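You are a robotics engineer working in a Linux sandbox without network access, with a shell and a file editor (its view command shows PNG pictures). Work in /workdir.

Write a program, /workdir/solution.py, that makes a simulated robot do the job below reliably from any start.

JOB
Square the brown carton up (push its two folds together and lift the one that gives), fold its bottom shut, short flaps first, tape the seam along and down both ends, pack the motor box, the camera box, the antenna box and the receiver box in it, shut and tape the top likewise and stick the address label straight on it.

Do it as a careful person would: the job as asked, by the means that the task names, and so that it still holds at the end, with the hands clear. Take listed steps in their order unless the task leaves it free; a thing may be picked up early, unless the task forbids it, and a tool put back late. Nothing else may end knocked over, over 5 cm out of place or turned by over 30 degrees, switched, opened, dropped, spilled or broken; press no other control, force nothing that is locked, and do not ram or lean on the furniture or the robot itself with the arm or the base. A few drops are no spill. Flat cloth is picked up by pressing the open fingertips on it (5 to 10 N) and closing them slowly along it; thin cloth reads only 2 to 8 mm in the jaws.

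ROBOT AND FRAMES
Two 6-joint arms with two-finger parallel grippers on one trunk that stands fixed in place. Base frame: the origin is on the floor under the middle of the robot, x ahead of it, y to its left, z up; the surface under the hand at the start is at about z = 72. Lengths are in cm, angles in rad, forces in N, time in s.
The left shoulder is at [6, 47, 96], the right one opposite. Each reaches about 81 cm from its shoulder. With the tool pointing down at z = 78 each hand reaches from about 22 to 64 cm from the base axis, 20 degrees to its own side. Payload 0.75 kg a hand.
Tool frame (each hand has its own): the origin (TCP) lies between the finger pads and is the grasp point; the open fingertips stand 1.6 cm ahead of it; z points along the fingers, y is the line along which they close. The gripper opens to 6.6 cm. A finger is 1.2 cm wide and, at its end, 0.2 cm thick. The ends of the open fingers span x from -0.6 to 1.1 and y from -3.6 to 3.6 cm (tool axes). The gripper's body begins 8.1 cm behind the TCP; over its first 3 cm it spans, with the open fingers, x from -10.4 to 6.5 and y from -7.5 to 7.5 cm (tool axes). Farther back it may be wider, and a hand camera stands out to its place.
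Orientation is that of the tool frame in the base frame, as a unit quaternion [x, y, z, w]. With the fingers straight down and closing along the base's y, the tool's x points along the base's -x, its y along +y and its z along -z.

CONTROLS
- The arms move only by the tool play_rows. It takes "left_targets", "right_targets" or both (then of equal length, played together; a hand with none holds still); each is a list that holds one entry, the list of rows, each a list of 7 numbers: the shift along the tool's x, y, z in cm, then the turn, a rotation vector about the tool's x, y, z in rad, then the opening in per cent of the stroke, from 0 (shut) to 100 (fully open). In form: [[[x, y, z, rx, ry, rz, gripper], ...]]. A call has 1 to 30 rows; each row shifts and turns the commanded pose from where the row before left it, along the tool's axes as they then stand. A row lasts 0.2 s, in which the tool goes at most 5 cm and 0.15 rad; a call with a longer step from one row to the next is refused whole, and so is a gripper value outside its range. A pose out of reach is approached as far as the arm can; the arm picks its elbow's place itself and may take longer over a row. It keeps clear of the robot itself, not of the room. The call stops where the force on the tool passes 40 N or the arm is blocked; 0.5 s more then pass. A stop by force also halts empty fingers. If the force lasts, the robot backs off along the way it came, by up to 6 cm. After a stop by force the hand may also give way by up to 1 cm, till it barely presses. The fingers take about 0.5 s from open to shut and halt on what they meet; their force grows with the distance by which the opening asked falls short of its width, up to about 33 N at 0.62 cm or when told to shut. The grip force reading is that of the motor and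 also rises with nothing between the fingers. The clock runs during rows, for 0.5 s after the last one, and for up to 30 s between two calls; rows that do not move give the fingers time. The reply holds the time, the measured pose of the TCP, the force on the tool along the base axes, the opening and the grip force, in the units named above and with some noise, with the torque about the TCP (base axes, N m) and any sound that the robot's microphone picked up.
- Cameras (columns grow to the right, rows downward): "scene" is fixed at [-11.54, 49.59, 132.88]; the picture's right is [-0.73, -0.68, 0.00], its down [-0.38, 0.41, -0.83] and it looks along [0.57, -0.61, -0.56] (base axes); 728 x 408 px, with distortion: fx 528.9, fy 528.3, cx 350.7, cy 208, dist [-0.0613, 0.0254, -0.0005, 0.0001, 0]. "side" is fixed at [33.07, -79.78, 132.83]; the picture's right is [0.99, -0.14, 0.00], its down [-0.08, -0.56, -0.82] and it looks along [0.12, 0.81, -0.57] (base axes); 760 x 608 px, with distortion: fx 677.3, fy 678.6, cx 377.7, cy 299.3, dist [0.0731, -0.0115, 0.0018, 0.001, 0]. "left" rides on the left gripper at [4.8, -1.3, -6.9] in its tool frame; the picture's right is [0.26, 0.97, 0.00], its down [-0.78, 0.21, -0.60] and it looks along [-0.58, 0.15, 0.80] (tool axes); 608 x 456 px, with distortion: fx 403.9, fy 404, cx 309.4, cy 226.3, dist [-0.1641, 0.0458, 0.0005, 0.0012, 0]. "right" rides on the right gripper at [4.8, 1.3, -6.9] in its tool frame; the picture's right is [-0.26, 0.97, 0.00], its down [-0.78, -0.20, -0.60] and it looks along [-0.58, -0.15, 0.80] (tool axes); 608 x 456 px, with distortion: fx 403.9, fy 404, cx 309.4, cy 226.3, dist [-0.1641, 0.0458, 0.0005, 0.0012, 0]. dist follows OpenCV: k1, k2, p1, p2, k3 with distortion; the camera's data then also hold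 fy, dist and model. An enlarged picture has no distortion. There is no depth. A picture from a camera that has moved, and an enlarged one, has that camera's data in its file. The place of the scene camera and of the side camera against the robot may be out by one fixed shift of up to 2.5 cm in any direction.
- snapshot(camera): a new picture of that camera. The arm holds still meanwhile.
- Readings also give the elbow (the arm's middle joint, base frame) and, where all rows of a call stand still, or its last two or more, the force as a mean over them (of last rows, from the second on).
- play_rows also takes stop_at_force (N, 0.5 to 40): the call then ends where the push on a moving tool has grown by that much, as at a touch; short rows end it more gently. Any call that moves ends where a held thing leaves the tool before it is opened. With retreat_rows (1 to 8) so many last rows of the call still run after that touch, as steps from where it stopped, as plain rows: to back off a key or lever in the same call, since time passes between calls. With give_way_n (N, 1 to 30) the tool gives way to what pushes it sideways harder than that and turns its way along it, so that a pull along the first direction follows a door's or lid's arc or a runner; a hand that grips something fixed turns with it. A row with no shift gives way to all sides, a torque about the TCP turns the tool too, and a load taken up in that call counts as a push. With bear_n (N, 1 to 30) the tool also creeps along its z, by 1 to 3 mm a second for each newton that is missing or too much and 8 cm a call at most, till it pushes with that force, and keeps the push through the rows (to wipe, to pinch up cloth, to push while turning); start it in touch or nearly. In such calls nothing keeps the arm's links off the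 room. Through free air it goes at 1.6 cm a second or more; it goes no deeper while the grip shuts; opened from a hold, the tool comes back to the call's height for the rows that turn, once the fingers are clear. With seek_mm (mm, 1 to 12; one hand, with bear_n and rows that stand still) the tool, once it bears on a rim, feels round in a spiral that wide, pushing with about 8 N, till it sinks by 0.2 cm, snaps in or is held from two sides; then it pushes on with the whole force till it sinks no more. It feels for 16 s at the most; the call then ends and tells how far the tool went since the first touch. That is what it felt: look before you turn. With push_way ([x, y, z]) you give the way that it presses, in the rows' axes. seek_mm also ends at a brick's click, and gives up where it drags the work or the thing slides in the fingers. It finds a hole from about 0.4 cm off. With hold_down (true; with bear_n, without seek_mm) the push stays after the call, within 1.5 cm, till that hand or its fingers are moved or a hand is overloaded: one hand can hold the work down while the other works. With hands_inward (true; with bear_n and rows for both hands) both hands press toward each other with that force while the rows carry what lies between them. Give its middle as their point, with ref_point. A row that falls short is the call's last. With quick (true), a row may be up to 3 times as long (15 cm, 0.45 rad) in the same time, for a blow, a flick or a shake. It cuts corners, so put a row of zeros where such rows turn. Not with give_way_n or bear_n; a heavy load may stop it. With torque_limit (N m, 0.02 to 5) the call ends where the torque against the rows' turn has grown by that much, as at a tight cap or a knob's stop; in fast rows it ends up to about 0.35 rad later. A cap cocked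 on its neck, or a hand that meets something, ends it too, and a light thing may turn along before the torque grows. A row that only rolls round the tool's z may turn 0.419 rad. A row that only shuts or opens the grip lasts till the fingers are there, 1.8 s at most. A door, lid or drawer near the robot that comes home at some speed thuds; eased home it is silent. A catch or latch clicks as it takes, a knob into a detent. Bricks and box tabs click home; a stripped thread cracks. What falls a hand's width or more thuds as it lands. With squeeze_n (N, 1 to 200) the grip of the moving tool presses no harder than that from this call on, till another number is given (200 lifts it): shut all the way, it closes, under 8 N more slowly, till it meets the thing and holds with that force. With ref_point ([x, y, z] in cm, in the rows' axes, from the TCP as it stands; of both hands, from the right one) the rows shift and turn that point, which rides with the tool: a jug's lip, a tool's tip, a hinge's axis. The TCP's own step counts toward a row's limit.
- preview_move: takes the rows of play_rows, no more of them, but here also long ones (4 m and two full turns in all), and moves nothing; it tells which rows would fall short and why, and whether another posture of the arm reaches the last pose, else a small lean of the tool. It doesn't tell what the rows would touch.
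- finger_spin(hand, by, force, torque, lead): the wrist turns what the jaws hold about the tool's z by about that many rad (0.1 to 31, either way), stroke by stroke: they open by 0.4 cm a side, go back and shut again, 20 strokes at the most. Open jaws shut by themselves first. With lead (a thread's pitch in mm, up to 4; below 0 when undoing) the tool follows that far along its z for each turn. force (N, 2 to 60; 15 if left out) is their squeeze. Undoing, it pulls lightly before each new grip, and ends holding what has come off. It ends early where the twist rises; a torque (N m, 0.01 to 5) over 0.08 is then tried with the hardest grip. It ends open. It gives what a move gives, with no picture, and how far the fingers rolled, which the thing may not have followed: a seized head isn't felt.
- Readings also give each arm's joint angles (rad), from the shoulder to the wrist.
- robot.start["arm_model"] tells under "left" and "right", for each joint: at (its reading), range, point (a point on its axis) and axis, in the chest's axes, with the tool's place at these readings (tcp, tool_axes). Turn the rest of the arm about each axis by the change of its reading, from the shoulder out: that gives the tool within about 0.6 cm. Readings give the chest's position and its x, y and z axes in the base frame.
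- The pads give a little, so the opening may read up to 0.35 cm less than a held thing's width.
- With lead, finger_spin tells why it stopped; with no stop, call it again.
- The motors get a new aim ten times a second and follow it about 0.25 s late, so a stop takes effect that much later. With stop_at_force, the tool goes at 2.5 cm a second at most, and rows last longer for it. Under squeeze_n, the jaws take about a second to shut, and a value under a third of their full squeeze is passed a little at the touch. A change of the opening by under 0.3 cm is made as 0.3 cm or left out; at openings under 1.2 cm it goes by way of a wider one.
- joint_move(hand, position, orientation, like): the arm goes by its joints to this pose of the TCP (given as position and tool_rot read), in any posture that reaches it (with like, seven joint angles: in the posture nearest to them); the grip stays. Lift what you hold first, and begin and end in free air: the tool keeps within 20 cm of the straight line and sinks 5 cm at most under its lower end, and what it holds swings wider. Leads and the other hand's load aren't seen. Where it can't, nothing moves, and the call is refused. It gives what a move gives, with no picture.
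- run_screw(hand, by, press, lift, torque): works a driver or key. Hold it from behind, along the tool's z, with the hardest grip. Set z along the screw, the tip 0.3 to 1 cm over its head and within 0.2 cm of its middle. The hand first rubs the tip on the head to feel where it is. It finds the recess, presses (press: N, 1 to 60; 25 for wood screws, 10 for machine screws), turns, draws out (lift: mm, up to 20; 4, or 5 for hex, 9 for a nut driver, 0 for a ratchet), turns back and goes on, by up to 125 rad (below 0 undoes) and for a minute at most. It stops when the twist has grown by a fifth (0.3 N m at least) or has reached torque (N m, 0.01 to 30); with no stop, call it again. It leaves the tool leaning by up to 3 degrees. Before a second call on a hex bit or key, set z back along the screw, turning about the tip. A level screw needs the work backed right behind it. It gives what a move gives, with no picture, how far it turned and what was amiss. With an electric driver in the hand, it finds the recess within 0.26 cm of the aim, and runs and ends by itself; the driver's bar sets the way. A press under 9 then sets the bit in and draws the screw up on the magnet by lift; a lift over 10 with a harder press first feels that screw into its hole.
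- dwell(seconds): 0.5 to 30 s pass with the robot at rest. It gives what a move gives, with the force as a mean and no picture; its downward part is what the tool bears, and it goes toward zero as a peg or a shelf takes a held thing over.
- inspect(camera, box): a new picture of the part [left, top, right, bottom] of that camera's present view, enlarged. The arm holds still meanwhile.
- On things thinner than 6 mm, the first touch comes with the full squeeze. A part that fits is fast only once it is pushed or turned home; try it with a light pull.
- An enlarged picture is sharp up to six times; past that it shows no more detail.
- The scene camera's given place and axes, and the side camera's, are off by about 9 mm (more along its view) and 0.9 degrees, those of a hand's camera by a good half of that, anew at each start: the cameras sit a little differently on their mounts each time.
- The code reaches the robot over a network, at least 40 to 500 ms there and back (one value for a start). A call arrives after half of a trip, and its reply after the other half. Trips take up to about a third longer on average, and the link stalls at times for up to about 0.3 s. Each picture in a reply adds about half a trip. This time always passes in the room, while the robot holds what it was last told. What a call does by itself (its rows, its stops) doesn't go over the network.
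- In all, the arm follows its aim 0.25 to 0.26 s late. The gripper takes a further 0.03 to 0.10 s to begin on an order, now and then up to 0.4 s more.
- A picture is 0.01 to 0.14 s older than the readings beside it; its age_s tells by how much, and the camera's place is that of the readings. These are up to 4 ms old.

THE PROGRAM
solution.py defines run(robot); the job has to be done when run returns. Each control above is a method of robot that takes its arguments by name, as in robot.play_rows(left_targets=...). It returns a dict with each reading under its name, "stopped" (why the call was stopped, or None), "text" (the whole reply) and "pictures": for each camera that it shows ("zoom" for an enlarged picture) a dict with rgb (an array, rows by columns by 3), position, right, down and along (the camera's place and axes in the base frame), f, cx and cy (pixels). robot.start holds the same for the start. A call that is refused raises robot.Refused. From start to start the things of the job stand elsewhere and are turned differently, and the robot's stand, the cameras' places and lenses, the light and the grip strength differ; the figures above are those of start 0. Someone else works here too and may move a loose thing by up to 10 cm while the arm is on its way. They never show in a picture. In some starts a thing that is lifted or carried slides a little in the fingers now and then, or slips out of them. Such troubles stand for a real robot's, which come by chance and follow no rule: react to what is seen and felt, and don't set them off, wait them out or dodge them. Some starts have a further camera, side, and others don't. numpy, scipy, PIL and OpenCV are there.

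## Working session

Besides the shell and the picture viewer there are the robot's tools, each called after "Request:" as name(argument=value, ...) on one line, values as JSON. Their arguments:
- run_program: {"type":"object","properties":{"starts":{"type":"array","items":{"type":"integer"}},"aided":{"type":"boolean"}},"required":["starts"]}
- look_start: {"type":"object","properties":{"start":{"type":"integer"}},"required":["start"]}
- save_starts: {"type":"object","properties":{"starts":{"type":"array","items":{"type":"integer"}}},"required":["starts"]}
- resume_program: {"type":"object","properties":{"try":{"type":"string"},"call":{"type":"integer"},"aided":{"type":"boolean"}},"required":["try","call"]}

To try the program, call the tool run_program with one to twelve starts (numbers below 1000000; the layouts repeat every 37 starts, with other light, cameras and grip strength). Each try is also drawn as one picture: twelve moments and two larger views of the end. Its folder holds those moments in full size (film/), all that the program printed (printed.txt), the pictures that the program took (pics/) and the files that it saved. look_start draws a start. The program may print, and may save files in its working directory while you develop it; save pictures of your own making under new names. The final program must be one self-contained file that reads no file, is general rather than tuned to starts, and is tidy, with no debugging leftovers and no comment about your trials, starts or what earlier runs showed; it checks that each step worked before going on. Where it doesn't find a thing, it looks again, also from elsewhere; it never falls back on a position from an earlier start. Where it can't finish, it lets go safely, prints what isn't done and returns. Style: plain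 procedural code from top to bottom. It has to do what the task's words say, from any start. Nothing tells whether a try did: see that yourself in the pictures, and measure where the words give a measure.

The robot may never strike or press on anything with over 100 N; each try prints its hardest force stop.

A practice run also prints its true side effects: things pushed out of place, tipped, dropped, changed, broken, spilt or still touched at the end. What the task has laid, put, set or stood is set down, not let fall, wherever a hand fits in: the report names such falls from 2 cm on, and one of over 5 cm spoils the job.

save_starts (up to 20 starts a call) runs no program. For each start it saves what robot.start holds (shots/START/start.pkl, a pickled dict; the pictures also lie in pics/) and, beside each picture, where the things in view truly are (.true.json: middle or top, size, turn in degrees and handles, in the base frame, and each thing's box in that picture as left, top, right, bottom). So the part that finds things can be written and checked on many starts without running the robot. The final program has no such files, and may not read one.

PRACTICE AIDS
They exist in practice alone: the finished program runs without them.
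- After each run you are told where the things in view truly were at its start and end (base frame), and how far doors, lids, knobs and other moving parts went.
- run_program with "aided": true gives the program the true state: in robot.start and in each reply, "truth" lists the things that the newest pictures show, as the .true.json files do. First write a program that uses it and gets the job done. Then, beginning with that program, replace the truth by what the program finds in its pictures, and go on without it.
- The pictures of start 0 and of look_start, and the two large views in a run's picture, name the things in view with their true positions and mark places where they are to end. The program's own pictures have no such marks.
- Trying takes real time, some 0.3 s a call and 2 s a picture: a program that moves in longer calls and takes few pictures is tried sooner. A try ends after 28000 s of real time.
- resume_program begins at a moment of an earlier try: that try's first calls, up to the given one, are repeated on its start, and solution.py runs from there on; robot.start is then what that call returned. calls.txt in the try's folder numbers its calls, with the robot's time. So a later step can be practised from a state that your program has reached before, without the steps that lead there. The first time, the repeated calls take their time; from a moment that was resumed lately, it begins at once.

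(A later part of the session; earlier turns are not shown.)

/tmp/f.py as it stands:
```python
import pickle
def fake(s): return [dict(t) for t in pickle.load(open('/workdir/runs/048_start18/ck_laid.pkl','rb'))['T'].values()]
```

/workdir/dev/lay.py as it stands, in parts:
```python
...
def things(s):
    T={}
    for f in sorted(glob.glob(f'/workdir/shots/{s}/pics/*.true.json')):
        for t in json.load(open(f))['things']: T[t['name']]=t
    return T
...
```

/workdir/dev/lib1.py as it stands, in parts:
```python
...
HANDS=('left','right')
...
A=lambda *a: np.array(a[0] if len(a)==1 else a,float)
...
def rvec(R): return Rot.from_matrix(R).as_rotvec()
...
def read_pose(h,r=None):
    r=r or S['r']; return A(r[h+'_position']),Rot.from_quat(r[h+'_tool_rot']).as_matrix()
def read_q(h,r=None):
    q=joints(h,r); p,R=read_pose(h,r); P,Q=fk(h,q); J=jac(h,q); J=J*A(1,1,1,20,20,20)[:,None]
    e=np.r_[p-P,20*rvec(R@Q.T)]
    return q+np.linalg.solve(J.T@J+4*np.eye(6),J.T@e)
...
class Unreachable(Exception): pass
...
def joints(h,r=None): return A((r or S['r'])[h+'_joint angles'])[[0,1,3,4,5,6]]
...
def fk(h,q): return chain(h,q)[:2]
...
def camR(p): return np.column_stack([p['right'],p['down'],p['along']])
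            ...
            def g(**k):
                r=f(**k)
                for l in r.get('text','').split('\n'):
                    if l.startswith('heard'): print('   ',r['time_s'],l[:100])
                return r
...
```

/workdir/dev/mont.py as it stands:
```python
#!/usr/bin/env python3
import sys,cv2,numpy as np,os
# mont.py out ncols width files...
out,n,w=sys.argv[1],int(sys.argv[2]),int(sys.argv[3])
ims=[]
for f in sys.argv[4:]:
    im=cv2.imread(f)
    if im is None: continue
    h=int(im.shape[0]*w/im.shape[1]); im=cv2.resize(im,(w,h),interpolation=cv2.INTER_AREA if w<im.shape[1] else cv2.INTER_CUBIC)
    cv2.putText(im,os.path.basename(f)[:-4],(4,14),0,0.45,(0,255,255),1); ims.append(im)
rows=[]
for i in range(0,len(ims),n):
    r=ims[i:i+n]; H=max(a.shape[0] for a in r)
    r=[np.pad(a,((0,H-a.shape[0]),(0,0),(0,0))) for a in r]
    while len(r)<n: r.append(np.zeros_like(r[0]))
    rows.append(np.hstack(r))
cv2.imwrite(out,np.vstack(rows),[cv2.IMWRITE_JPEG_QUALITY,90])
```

```bash
cd /workdir; for f in ba ba2 ba3 views lay e3; do echo "### $f"; cat dev/$f.py; done
```

```text
### ba
import sys; sys.path.insert(0,'/workdir/dev')
from camfit import *
from scipy.sparse import lil_matrix
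run=sys.argv[1]
V=pickle.load(open(run+'/views.pkl','rb'))
sift=cv2.SIFT_create(1500,contrastThreshold=0.025)
F=[]
for v in V:
    p=v['pic']; g=cv2.cvtColor(p['rgb'],cv2.COLOR_RGB2GRAY)
    g2=cv2.resize(g,None,fx=2,fy=2,interpolation=cv2.INTER_CUBIC)
    k,d=sift.detectAndCompute(g2,None); xy=(A([a.pt for a in k])-0.5)/2
    K=A([[p['f'],0,p['cx']],[0,p['fy'],p['cy']],[0,0,1]])
    n=cv2.undistortPointsIter(xy[:,None],K,p['dist'],None,None,(3,50,1e-9))[:,0]
    F.append((xy,n,d))
par={}
def find(a):
    while par.setdefault(a,a)!=a: a=par[a]
    return a
bf=cv2.BFMatcher()
for i in range(len(V)):
  for j in range(i):
    m=[a for a,b in bf.knnMatch(F[i][2],F[j][2],k=2) if a.distance<0.7*b.distance]
    m=[a for a in m if np.linalg.norm(F[i][0][a.queryIdx]-F[j][0][a.trainIdx])>6]
    if len(m)<12: continue
    a=F[i][1][[x.queryIdx for x in m]]; b=F[j][1][[x.trainIdx for x in m]]
    E,ok=cv2.findEssentialMat(a,b,np.eye(3),cv2.RANSAC,0.999,1.2/400)
    if ok is None or ok.sum()<12: continue
    for x,o in zip(m,ok[:,0]):
        if o: par[find((i,x.queryIdx))]=find((j,x.trainIdx))
tr={}
for a in list(par): tr.setdefault(find(a),[]).append(a)
tr=[t for t in tr.values() if len(t)>=3 and len({a for a,b in t})==len(t)]
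P=[];obs=[]
for t in tr:
    Am=np.zeros((3,3));b=np.zeros(3);ds=[]
    for i,k in t:
        d=unit(camR(V[i]['pic'])@np.r_[F[i][1][k],1]); M=np.eye(3)-np.outer(d,d); Am+=M; b+=M@V[i]['pic']['position']; ds.append(d)
    if np.linalg.eigvalsh(Am)[0]<0.1: continue
    x=np.linalg.solve(Am,b)
    if not(15<x[0]<110 and 62<x[2]<110): continue
    e=[np.degrees(np.arccos(unit(x-V[i]['pic']['position'])@d)) for (i,k),d in zip(t,ds)]
    if max(e)>10: continue
    for i,k in t: obs.append((i,len(P),*F[i][1][k]))
    P.append(x)
obs=A(obs); P=A(P); print(len(P),len(obs),np.bincount(obs[:,0].astype(int),minlength=len(V)))
pickle.dump((obs,P),open(run+'/tracks.pkl','wb'))
### ba2
import sys; sys.path.insert(0,'/workdir/dev')
from camfit import *
run=sys.argv[1]
V=pickle.load(open(run+'/views.pkl','rb')); obs,P=pickle.load(open(run+'/tracks.pkl','rb'))
ci=obs[:,0].astype(int); pi=obs[:,1].astype(int); uv=obs[:,2:]
def skew(v):
    M=np.zeros(v.shape[:-1]+(3,3)); M[...,0,1]=-v[...,2];M[...,0,2]=v[...,1];M[...,1,0]=v[...,2];M[...,1,2]=-v[...,0];M[...,2,0]=-v[...,1];M[...,2,1]=v[...,0]; return M
def ba(model,sig,P,iters=30,x=None,verbose=True):
    n=len(sig); x=np.zeros(n) if x is None else x; P=P.copy(); N=len(V)
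    for it in range(iters):
        C,R=model(x); B=np.zeros((N,6,n))
        for k in range(n):
            y=x.copy(); y[k]+=1e-5; C2,R2=model(y)
            B[:,:3,k]=(C2-C)/1e-5; B[:,3:,k]=Rot.from_matrix(R2@R.transpose(0,2,1)).as_rotvec()/1e-5
        w=P[pi]-C[ci]; d=np.einsum('nji,nj->ni',R[ci],w); e=(d[:,:2]/d[:,2:]-uv)*404
        D=np.zeros((len(d),2,3)); D[:,0,0]=D[:,1,1]=404/d[:,2]; D[:,:,2]=-404*d[:,:2]/d[:,2:]**2
        Jp=D@R[ci].transpose(0,2,1); Jc=np.concatenate([-Jp,Jp@skew(w)],2)
        sc=max(0.7,20*0.7**it); W=1/(1+(e**2).sum(1)/sc**2)/(sc*0.7)**2
        U=np.zeros((N,6,6)); np.add.at(U,ci,W[:,None,None]*Jc.transpose(0,2,1)@Jc)
        Vp=np.zeros((len(P),3,3)); np.add.at(Vp,pi,W[:,None,None]*Jp.transpose(0,2,1)@Jp); Vp+=1e-4*np.eye(3)
        Wm=np.zeros((N,len(P),6,3)); Wm[ci,pi]=W[:,None,None]*Jc.transpose(0,2,1)@Jp
        gc=np.zeros((N,6)); np.add.at(gc,ci,W[:,None]*np.einsum('nki,nk->ni',Jc,e)); gp=np.zeros((len(P),3)); np.add.at(gp,pi,W[:,None]*np.einsum('nki,nk->ni',Jp,e))
        Vi=np.linalg.inv(Vp); Y=(Wm@Vi).transpose(0,2,1,3).reshape(N*6,-1); Wf=Wm.transpose(0,2,1,3).reshape(N*6,-1)
        H=-Y@Wf.T
        for i in range(N): H[6*i:6*i+6,6*i:6*i+6]+=U[i]
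        g=gc.ravel()-Y@gp.ravel(); Bf=B.reshape(N*6,n)
        Hx=Bf.T@H@Bf+np.diag(1/sig**2)
        dx=-np.linalg.solve(Hx,Bf.T@g+x/sig**2); x=x+dx
        P-=np.einsum('pij,pj->pi',Vi,gp+(Wf.T@(Bf@dx)).reshape(-1,3))
    r=np.linalg.norm(e,axis=1)
    if verbose: print('median px',np.median(r).round(3),'frac<1',(r<1).mean().round(3))
    return x,P,r,np.sqrt(np.diag(np.linalg.inv(Hx)))
TP=A([pose(v['h'],v['r'])[0] for v in V]); TR=A([pose(v['h'],v['r'])[1] for v in V])
C0=A([v['pic']['position'] for v in V]); R0=A([camR(v['pic']) for v in V]); hi=np.array([v['h']=='right' for v in V]).astype(int)
Q=A([joints(v['h'],v['r']) for v in V]); QC=A([v['qc'] for v in V])
def apply(dp,E,m):
    m=m.reshape(2,6)[hi]
    C=C0+np.einsum('nij,nj->ni',TR,m[:,:3]); R=R0@Rot.from_rotvec(m[:,3:]).as_matrix()
    return TP+dp+np.einsum('nij,nj->ni',E,C-TP),E@R
if __name__=='__main__':
    def free(x):
        d=x[12:].reshape(-1,6); return apply(d[:,:3],Rot.from_rotvec(d[:,3:]).as_matrix(),x[:12])
    sig=np.r_[[.4]*3,[.008]*3,[.4]*3,[.008]*3,np.tile([.5]*3+[.05]*3,len(V))]
    x,P,r,sd=ba(free,sig,P); print(x[:12].reshape(2,6)*[1,1,1,57,57,57])
    pickle.dump((x,P,r,sd),open(run+'/free.pkl','wb'))
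    for i,d in enumerate(x[12:].reshape(-1,6)):
        if (ci[r<1]==i).sum()>30: print(i,V[i]['h'][0],d[:3],np.degrees(d[3:]).round(1),'tool',np.degrees(TR[i].T@d[3:]).round(1),'q',np.degrees(np.linalg.solve(jac(V[i]['h'],Q[i]),d)).round(1))
### ba3
exec(open('/workdir/dev/ba2.py').read().split("if __name__")[0])
x0,P,r,sd=pickle.load(open(run+'/free.pkl','rb'))
def grav(h,q):
    p,R,pts,ax=chain(h,q); sh,el,wr=pts[0],pts[2],pts[3]
    ms=[(0.8,sh+(el-sh)*0.75,2),(0.32,el+(wr-el)*0.35,3),(0.42,el+(wr-el)*0.85,4),(0.12,wr+R[:,2]*4.5,5),(0.60,wr+R[:,2]*11-R[:,0]*1.0,6)]
    return A([sum(m*9.81*(np.cross(c-pts[j],-Z)@ax[j])/100 for m,c,k in ms if k>j) for j in range(6)])
G=A([grav(v['h'],q) for v,q in zip(V,Q)])
DIR=np.sign(np.diff(np.vstack([Q[:1],Q]),axis=0))
J=A([jac(v['h'],q) for v,q in zip(V,Q)])
def mk(feats,post=None):
    def model(x):
        w=x[12:12+12*len(feats)].reshape(len(feats),2,6); dq=sum(w[k][hi]*f for k,f in enumerate(feats)); d=np.einsum('nij,nj->ni',J,dq)
        if post: d=post(d,x[12+12*len(feats):])
        return apply(d[:,:3],Rot.from_rotvec(d[:,3:]).as_matrix(),x[:12])
    return model
m=np.r_[[.4]*3,[.008]*3,[.4]*3,[.008]*3]
for name,feats in (('off',[1]),('off+G',[1,G]),('off+sgnG',[1,np.tanh(G/0.03)]),('off+G+sgn',[1,G,np.tanh(G/0.03)]),('off+G+sgn+dir',[1,G,np.tanh(G/0.03),DIR]),('off+G+sin+cos',[1,G,np.sin(Q),np.cos(Q)])):
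    print(name); x,P2,r,sd=ba(mk(feats),np.r_[m,[0.03]*12*len(feats)],P,iters=14)
    print(x[:12]*np.tile([1,1,1,57,57,57],2)); print(np.degrees(x[12:]).reshape(-1,12))
### views
VIEWS={'left': [[0.925, 0.585, 1.28, -0.283, 1.195, 0.159], [1.118, 0.568, 1.57, -0.922, 1.457, -0.251], [1.005, 0.335, 1.55, -0.651, 1.116, -0.714], [0.928, -0.073, 2.114, -0.775, 1.216, -0.253], [0.383, -0.033, 2.048, -0.204, 0.811, -1.219], [0.149, -0.443, 2.507, 0.233, 0.832, -1.191], [0.599, 0.465, 1.434, 0.249, 1.135, -0.729], [0.733, 0.641, 0.978, 0.356, 1.724, -0.132], [0.365, 0.452, 1.308, 0.376, 1.8, -0.046], [0.348, 0.897, 1.202, 1.007, 1.79, -0.248], [0.222, 0.028, 2.399, 1.54, 0.899, 0.341], [0.581, -0.161, 2.568, 1.794, 0.626, -0.169], [0.392, 0.106, 2.404, 1.608, 0.925, -0.647], [-0.197, -0.234, 2.744, 1.377, 1.172, -0.587], [0.771, 0.251, 1.956, 1.138, 0.391, 0.158], [0.268, 0.077, 1.942, 0.738, 1.111, 0.962], [0.827, -0.037, 1.962, 0.327, 1.016, 1.068], [1.06, 0.068, 1.855, -0.007, 0.939, 1.227], [0.571, 0.341, 1.612, 0.112, 0.79, 1.23], [0.623, 0.487, 1.236, 0.597, 1.143, 1.642], [0.953, 0.035, 1.977, -0.25, 0.646, 2.502], [0.973, 0.857, 0.924, -0.522, 0.653, 2.652], [0.003, 0.173, 2.219, 1.554, 0.713, 2.015], [1.116, 0.537, 1.047, -0.793, 1.802, -1.482], [1.104, 0.692, 0.973, -0.819, 1.746, -2.293], [1.294, 0.711, 1.187, -1.211, 1.114, -2.493]], 'right': [[0.38, 0.44, 1.315, 0.6, 1.243, 1.441], [0.781, 0.536, 1.233, 0.988, 0.874, 1.453], [0.763, 0.319, 1.796, 1.459, 0.39, 1.389], [0.634, 0.621, 0.962, 0.62, 1.128, 2.026], [0.954, 0.789, 0.986, -0.098, 0.696, 1.938], [0.794, 0.331, 1.615, -0.128, 0.78, 1.481], [1.139, 0.426, 1.657, -0.534, 0.414, 2.024], [1.028, 0.088, 1.993, -0.414, 0.496, 2.704], [0.962, 0.052, 1.943, -0.307, 1.054, 0.63], [1.167, 0.266, 1.793, -0.564, 1.525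, 0.032], [0.956, 0.366, 1.383, -0.129, 1.721, -0.117], [0.482, 0.02, 1.901, 0.49, 1.129, 0.454], [0.396, 0.149, 1.983, 1.126, 1.038, 0.136], [0.617, 0.516, 1.223, 0.19, 1.676, -0.855], [0.906, 0.745, 0.762, -0.112, 1.777, -0.584], [0.96, 0.46, 1.471, -0.545, 0.988, -0.758], [0.368, 0.13, 2.089, -0.058, 0.457, -1.447], [0.076, 0.195, 1.927, 0.596, 1.099, -0.897], [0.958, 0.527, 1.169, -0.63, 1.669, -1.715], [1.155, 0.531, 1.69, -1.428, 0.976, -0.915], [1.37, 0.269, 2.113, -1.338, 1.373, -0.919], [1.488, 0.201, 2.033, -1.347, 1.075, -1.645], [1.293, 0.232, 1.975, -1.342, 0.641, -2.181], [1.213, 0.64, 1.245, -1.234, 0.666, -2.041], [0.777, 0.521, 1.182, -0.121, 0.879, -2.773], [-0.063, -0.277, 2.666, 1.749, 0.521, 1.96]]}
### lay
import sys,glob,json,pickle; sys.path.insert(0,'/workdir/dev')
from lib1 import *
def things(s):
    T={}
    for f in sorted(glob.glob(f'/workdir/shots/{s}/pics/*.true.json')):
        for t in json.load(open(f))['things']: T[t['name']]=t
    return T
if __name__=='__main__':
    k=3.2; ims=[]
    for s in range(37):
        T=things(s); st=pickle.load(open(f'shots/{s}/start.pkl','rb'))
        im=np.zeros((int(65*k),int(115*k),3),'u1')
        for c in ('scene','side','right','left'):
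            if c not in st['pictures']: continue
            p=st['pictures'][c]; o=ortho(p,(80,50,72),A(0,-1,0),A(-1,0,0),115,65,k); m=(o.max(2)>55)|(im.max(2)==0); im[m]=o[m]
        P=lambda x:(int((50-x[1])*k),int((80-x[0])*k))
        for n,t in T.items():
            if 'size' in t and ('flap' not in n and 'wall' not in n and 'inside' not in n):
                a=np.radians(t['yaw']); u=A(np.cos(a),np.sin(a)); v=A(-u[1],u[0]); c=A(t['centre'][:2]); sx,sy=t['size'][:2]
                if n=='brown carton': c=c-7.5*u; sx,sy=37,25.3
                cv2.polylines(im,[np.int32([P(c+i*u*sx/2+j*v*sy/2) for i,j in((1,1),(1,-1),(-1,-1),(-1,1))])],True,(0,255,0),1)
        cv2.circle(im,P((42,-10)),int(15*k),(255,0,255),1); cv2.line(im,P((25,50)),P((25,-65)),(0,255,255),1)
        cv2.putText(im,str(s),(3,15),0,0.6,(255,255,0),2); ims.append(im)
    ims+=[ims[0]*0]*3
    cv2.imwrite('v/a.jpg',np.vstack([np.hstack(ims[i:i+5]) for i in range(0,40,5)])[...,::-1])
    print([n for n in things(0)])
### e3
def jgo(h,q1,**opt):
    q0=ik(h,*S['cmd'][h],near=joints(h)); n=int(np.abs(A(q1)-q0).max()/0.06)+2
    return play({h:[(*fk(h,q0+(A(q1)-q0)*k/n),S['g'][h]) for k in range(1,n+1)]},**opt)
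def run(robot):
    init(robot); out=[]
    park=A(0.0,-0.3,1.6,0,1.5,0)
    for h,o in (('left','right'),('right','left')):
        jgo(o,park)
        for q in VIEWS[h]:
            r=jgo(h,q)
            r2=robot.snapshot(camera=h); p=r2['pictures'][h]
            out.append(dict(h=h,qc=q,r={k:v for k,v in r.items() if k!='pictures'},pic=p))
            print(h,(joints(h)-q).round(3).tolist(),A(r[h+'_contact_force']))
    pickle.dump(out,open('views.pkl','wb'))
```

```bash
cd /workdir; python3 dev/lay.py; python3 - <<'E'
import sys; sys.path.insert(0,'dev')
from lay import *
for s in range(37):
    st=pickle.load(open(f'shots/{s}/start.pkl','rb')); T=things(s); g=lambda n:('%5.1f %5.1f %4d'%(*T[n]['centre'][:2],T[n]['yaw']) if n in T else ' '*16)
    print('%2d'%s,A(st['chest position']),st['pictures']['scene']['position'].round(0),'S' if 'side' in st['pictures'] else '-','|',g('brown carton'),'|',g('address label'),'|',g('red tape gun'),'|',A(st['left_position']).round(),A(st['right_position']).round(),T['brown carton']['foot_top_z'][0])
E
```

```text
['brown carton', 'motor box', 'brown carton inside', 'camera box', 'antenna box', 'receiver box', 'address label', 'label feeder', 'brown carton left bottom flap', 'brown carton back bottom flap', 'brown carton front bottom flap', 'brown carton back wall', 'brown carton right bottom flap', 'brown carton left wall', 'brown carton right wall', 'brown carton back top flap']
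 0 [-0.02  0.02 96.01] [-12.  50. 133.] S |  44.3 -10.8 -108 |  56.1  13.2  -66 |                  | [38. 16. 98.] [ 32. -14. 106.] 72.0
 1 [-0.   -0.02 96.  ] [ 23. -70. 136.] S |  46.5  -6.5  -90 |  56.8  22.0  -90 |                  | [ 39.  23. 102.] [ 34. -10.  99.] 72.0
 2 [-0.01 -0.02 96.01] [  9. -97. 163.] S |  41.5 -11.5  -90 |  51.8  17.0  -90 |                  | [38. 16. 96.] [ 40. -12.  96.] 72.0
 3 [-0.    0.01 95.99] [  7.  32. 152.] S |  35.5 -13.5  -95 |  53.4  19.4  -91 |                  | [39. 14. 97.] [ 32. -16. 103.] 72.0
 4 [ 0.01 -0.01 96.01] [ 29. -53. 151.] S |  46.4 -12.7 -101 |  59.5  24.2  -91 |                  | [ 37.  20. 100.] [ 32. -15. 105.] 72.0Traceback (most recent call last):
  File "<stdin>", line 5, in <module>
KeyError: 'brown carton'
```

View /workdir/v/a.jpg

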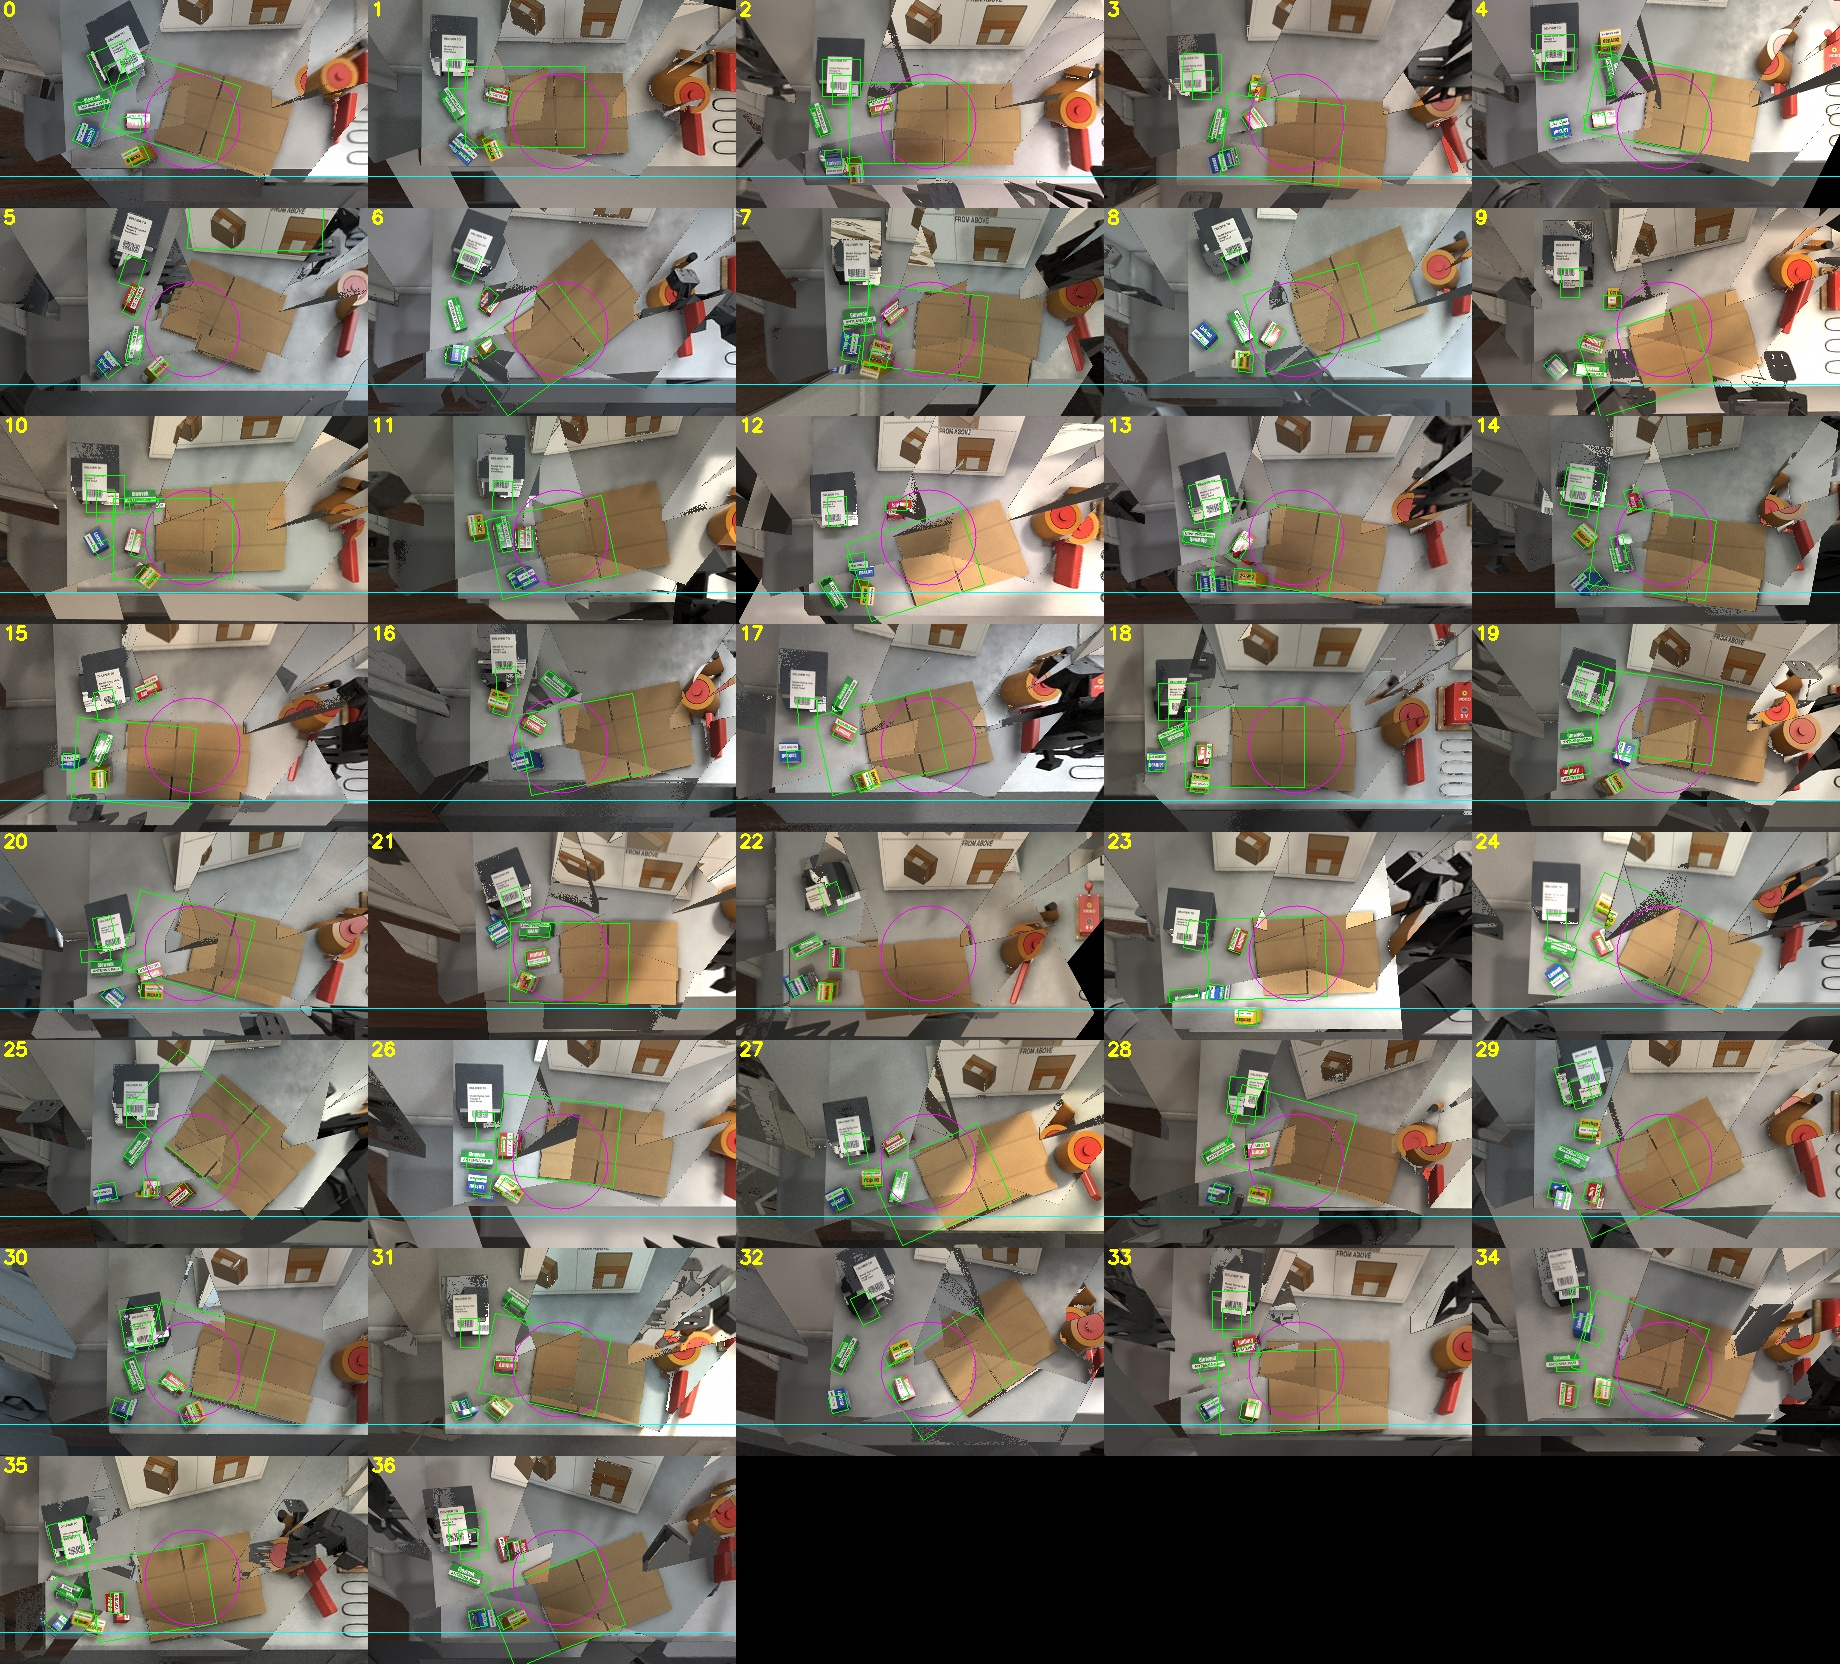

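```bash
cd /workdir; for r in 046 050 037 043; do ls -l --time-style=full-iso runs/${r}_start18/ runs/${r}_start18/pics | awk '{print $7,$9}' | sort | sed -n '4p;5p;$p' | tr '\n' ' '; echo; done; python3 - <<'E'
import sys; sys.path.insert(0,'dev')
from lay import *
for s in range(37):
    st=pickle.load(open(f'shots/{s}/start.pkl','rb')); T=things(s); g=lambda n:('%5.1f %5.1f %4d'%(*T[n]['centre'][:2],T[n]['yaw']) if n in T else ' '*16)
    print('%2d'%s,g('brown carton'),'|',g('address label'),'|',g('red tape gun'),'|',g('motor box'),g('camera box'),g('antenna box'),g('receiver box'))
print(things(5).keys()); print([t for n,t in things(5).items() if 'brown' not in n and 'box' not in n])
E
```

```text
    01:57:16.669232848 film 
    02:19:52.105171977 film 
    01:15:05.869346503 film 
    01:44:52.881266250 film 
 0  44.3 -10.8 -108 |  56.1  13.2  -66 |                  |  37.4  23.9  157  31.3   6.9  117  46.6  22.0  -79  41.0   9.2   88
 1  46.5  -6.5  -90 |  56.8  22.0  -90 |                  |  34.1  19.4   47  34.8  11.1   24  46.1  22.4   35  49.9   8.8 -102
 2  41.5 -11.5  -90 |  51.8  17.0  -90 |                  |  30.5  19.5  -86  28.0  12.7    6  42.2  23.3   20  47.1   4.9  104
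 3  35.5 -13.5  -95 |  53.4  19.4  -91 |                  |  30.8  10.7   15  51.9   1.7  -99  41.3  14.1  163  42.1   3.7   32
 4  46.4 -12.7 -101 |  59.5  24.2  -91 |                  |  39.7  24.0  100  63.7   9.4   94  54.6   8.3 -168  42.2  11.5   96
 5                  |  60.1   8.6 -108 |                  |  30.5  15.8   39  29.2  -1.0  134  36.1   7.7  168  49.4   8.2  -25
 6  40.4  -7.2  -54 |  61.7  19.1 -112 |                  |  33.6  22.9   -8  36.2  12.9  126  47.3  23.4 -162  51.4  13.0  -38
 7  40.9 -16.5  -96 |  53.3  11.5  -90 |                  |  34.8  14.1  -10  32.8   5.3 -105  41.9  11.6  -84  43.7   1.3  127
 8  47.7 -22.1  -74 |  61.7   8.8  -66 |                  |  38.9  16.5 -135  31.6   5.7  177  41.6   6.0   28  39.6  -3.4  149
 9  34.1 -11.4  -73 |  56.6  19.2  -91 |                  |  30.7  24.1   43  50.5   6.1  -89  29.5  13.4  -95  37.3  12.8 -108
10  41.5 -11.5  -90 |  51.8  17.0  -90 |                  |  38.3  17.5 -150  29.3   5.0  141  51.8   4.8  -86  39.1   6.4  167
11  40.4 -14.9  -78 |  55.0   7.9  -91 |                  |  29.4   2.7  117  43.8  14.9 -172  42.1   7.1   12  40.8   0.7    2
12  35.9 -13.2  -72 |  50.2  18.4  -88 |                  |  34.5  12.3   95  26.0  11.1   -5  25.3  20.1   32  52.6   0.0  -90
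13  38.0 -11.2  -99 |  49.5  16.0  -81 |                  |  28.7  18.3    4  30.1   6.7  -94  41.7  20.6   79  38.6   7.9  145
14  36.4 -13.9  -98 |  53.2  16.1 -100 |                  |  29.5  13.0  132  42.1  15.5   46  37.9   3.9 -167  53.8  -0.4 -163
15  35.8   0.8  -95 |  54.5  17.0  -81 |                  |  36.9  27.8   86  30.9  19.1    2  40.5  18.8  -23  58.2   4.4  113
16  43.8 -24.2  -79 |  61.9   6.7  -86 |                  |  37.4   1.5  -75  53.7   7.8 -105  61.2  -8.7 -129  48.0  -2.7   61
17  44.7  -2.6  -77 |  52.3  27.6  -89 |                  |  37.7  31.3   96  30.7  10.1 -159  55.8  16.3  -26  45.8  15.8   67
18  41.5  -1.5  -90 |  51.8  27.0  -90 |                  |  36.5  33.3   87  29.5  20.0  -96  44.6  27.9  112  38.5  18.8   -4
19  49.7 -15.6  -98 |  57.3  12.2 -107 |                  |  41.1   1.4  162  31.3   4.0 -149  45.6  15.3  -83  34.9  16.5  -80
20  42.7 -15.9 -105 |  49.0  17.4  -79 |                  |  29.1  15.0 -132  30.4   3.2   88  41.4  20.1  -87  39.9   7.2  107
21  38.9 -20.4  -91 |  57.7   4.6  -74 |                  |  49.1   8.8  -63  33.3   1.4  -22  49.3  -2.2   86  41.0  -2.5  -82
22                  |  59.2  20.0  -70 |                  |  31.7  30.4   25  30.0  22.2  176  43.9  28.1  -63  40.5  18.7    0
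23  40.9  -8.5  -88 |  47.6  21.3 -101 |                  |  29.8  15.4  173  21.9   5.2   88  29.1  25.0  -85  45.6   7.9  157
24  45.3 -10.0 -114 |  50.0  23.4  -89 |                  |  32.4  22.5  -51  53.2   9.5   67  40.9  22.4   74  43.4   9.9   29
25  50.4 -17.5 -131 |  57.1   7.4  -91 |                  |  32.6  16.4  100  34.1   3.1    0  46.6   7.2  -36  31.8  -6.1  -50
26  48.0 -17.0  -96 |  52.9  13.3  -89 |                  |  34.0  14.2   84  33.6   5.9 -122  41.4  14.4  -93  45.7   5.7    0
27  37.9 -20.5  -66 |  46.1  12.3  -80 |                  |  30.3  16.6  118  36.7   7.0   93  34.5  -1.2  -14  47.8   0.4  -59
28  47.1 -15.1 -105 |  58.4   5.6  -96 |                  |  31.9  13.5   77  31.5   1.0 -100  44.8  14.6  -59  45.7   2.8   97
29  40.0  -5.9  -66 |  63.3  15.8  -75 |                  |  32.7  23.3  -11  51.3  15.0  -97  43.5  19.6   68  32.7  12.5  -14
30  44.8 -22.3 -105 |  51.8   5.3  -81 |                  |  30.1  12.2  -19  28.5  -8.6 -156  41.2   8.0   21  38.9  -3.8 -128
31  41.9 -12.6 -102 |  53.5  18.1  -91 |                  |  29.5  21.0 -163  29.7  10.4 -130  60.0   3.0   52  42.7   7.4   85
32  44.8 -23.0  -56 |  61.3   9.5  -62 |                  |  31.5  18.0 -165  46.2   0.7  -65  45.5  16.8  -25  36.0  -0.9 -157
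33  35.4 -11.8  -88 |  56.6  10.1  -90 |                  |  29.4  17.4  120  29.0   5.1  -11  41.5  15.6  -77  47.5   4.9  -72
34  46.2  -9.7 -109 |  63.1  15.8  -84 |                  |  52.8  11.9  -20  34.1   8.5  -12  43.3  19.1  -91  33.8  19.1  169
35  38.4  -4.8  -81 |  50.3  26.9  -76 |                  |  28.6  32.7   48  28.7  22.8   75  38.6  29.0   65  34.1  13.4    0
36  35.0 -15.6  -68 |  52.5  18.4  -86 |                  |  29.2  15.6   11  29.1   6.1  116  42.5  16.9 -114  50.0   4.0 -169
dict_keys(['motor box', 'brown carton inside', 'camera box', 'antenna box', 'receiver box', 'address label', 'brown carton back bottom flap', 'brown carton back wall', 'brown carton right bottom flap', 'brown carton front bottom flap', 'brown carton left bottom flap', 'brown carton back top flap', 'brown carton left wall', 'brown carton front top flap', 'brown carton left top flap', 'carton leaflet'])
[{'name': 'address label', 'centre': [60.1, 8.6, 79.5], 'size': [6.0, 9.0, 0.0], 'yaw': -108.0, 'tilt': 0, 'foot_top_z': [79.4, 79.6], 'box': [236, 306, 263, 342]}, {'name': 'carton leaflet', 'centre': [76.5, -29.9, 85.3], 'size': [42.0, 19.3, 26.5], 'yaw': -91.0, 'tilt': 0, 'foot_top_z': [72.0, 98.5], 'box': [255, 105, 423, 282]}]
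```

```bash
cd /workdir; python3 - <<'E'
import sys,pickle; sys.path.insert(0,'dev')
from lib1 import *
np.set_printoptions(precision=5)
V=pickle.load(open('runs/007_start18/views.pkl','rb'))
print({k:v for k,v in V[3]['pic'].items() if k!='rgb'})
for h in HANDS:
    X=[]
    for v in V:
        if v['h']!=h: continue
        for q in (joints(h,v['r']),read_q(h,v['r'])):
            p,R=fk(h,q); X.append(np.r_[R.T@(v['pic']['position']-p),rvec(R.T@camR(v['pic']))])
    X=A(X); print(h,X[0::2].mean(0),X[0::2].std(0),X[1::2].std(0))
for s in (0,5,11,23,30):
    st=pickle.load(open(f'shots/{s}/start.pkl','rb')); p=st['pictures']['left']; print(s,p['f'],p['fy'],p['cx'],p['cy'],p['dist'],p['rgb'].shape); P,R=read_pose('left',st); print(R.T@(p['position']-P),rvec(R.T@camR(p)))
E
python3 dev/mont.py v/a.jpg 6 300 $(ls shots/{0,1,2,3,5,8,9,11,12,20,21,23,27,29,31,33,35,36}/pics/*left.png)
```

```text
{'position': array([ 29.48,  31.8 , 103.69]), 'right': array([0.763 , 0.1759, 0.622 ]), 'down': array([-0.0113, -0.9585,  0.2849]), 'along': array([ 0.6463, -0.2244, -0.7293]), 'f': 403.9, 'cx': 309.4, 'cy': 226.3, 'fy': 404.0, 'dist': array([-0.1641,  0.0458,  0.0005,  0.0012,  0.    ]), 'model': 'radial', 'age_s': 0.041}
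left [ 4.76491 -1.26361 -6.93083 -0.54406 -0.41902  1.26252] [0.05149 0.04457 0.04423 0.00127 0.00228 0.00153] [0.03796 0.03582 0.03206 0.00111 0.0018  0.00163]
right [ 4.77347  1.26381 -6.91263 -0.4483  -0.58327  1.7598 ] [0.05705 0.03647 0.04032 0.00238 0.00136 0.00294] [0.04716 0.03622 0.03821 0.0027  0.00127 0.00272]
0 403.9 404.0 309.4 226.3 [-0.1641  0.0458  0.0005  0.0012  0.    ] (456, 608, 3)
[ 4.75876 -1.18525 -6.94798] [-0.54478 -0.41832  1.26411]
5 403.9 404.0 309.4 226.3 [-0.1641  0.0458  0.0005  0.0012  0.    ] (456, 608, 3)
[ 4.73405 -1.26572 -6.90855] [-0.54245 -0.41855  1.26194]
11 403.9 404.0 309.4 226.3 [-0.1641  0.0458  0.0005  0.0012  0.    ] (456, 608, 3)
[ 4.78654 -1.31641 -6.90871] [-0.54316 -0.41882  1.26398]
23 403.9 404.0 309.4 226.3 [-0.1641  0.0458  0.0005  0.0012  0.    ] (456, 608, 3)
[ 4.79008 -1.32189 -6.93093] [-0.54275 -0.41673  1.26206]
30 403.9 404.0 309.4 226.3 [-0.1641  0.0458  0.0005  0.0012  0.    ] (456, 608, 3)
[ 4.77431 -1.22188 -6.92023] [-0.54254 -0.41986  1.26483]
```

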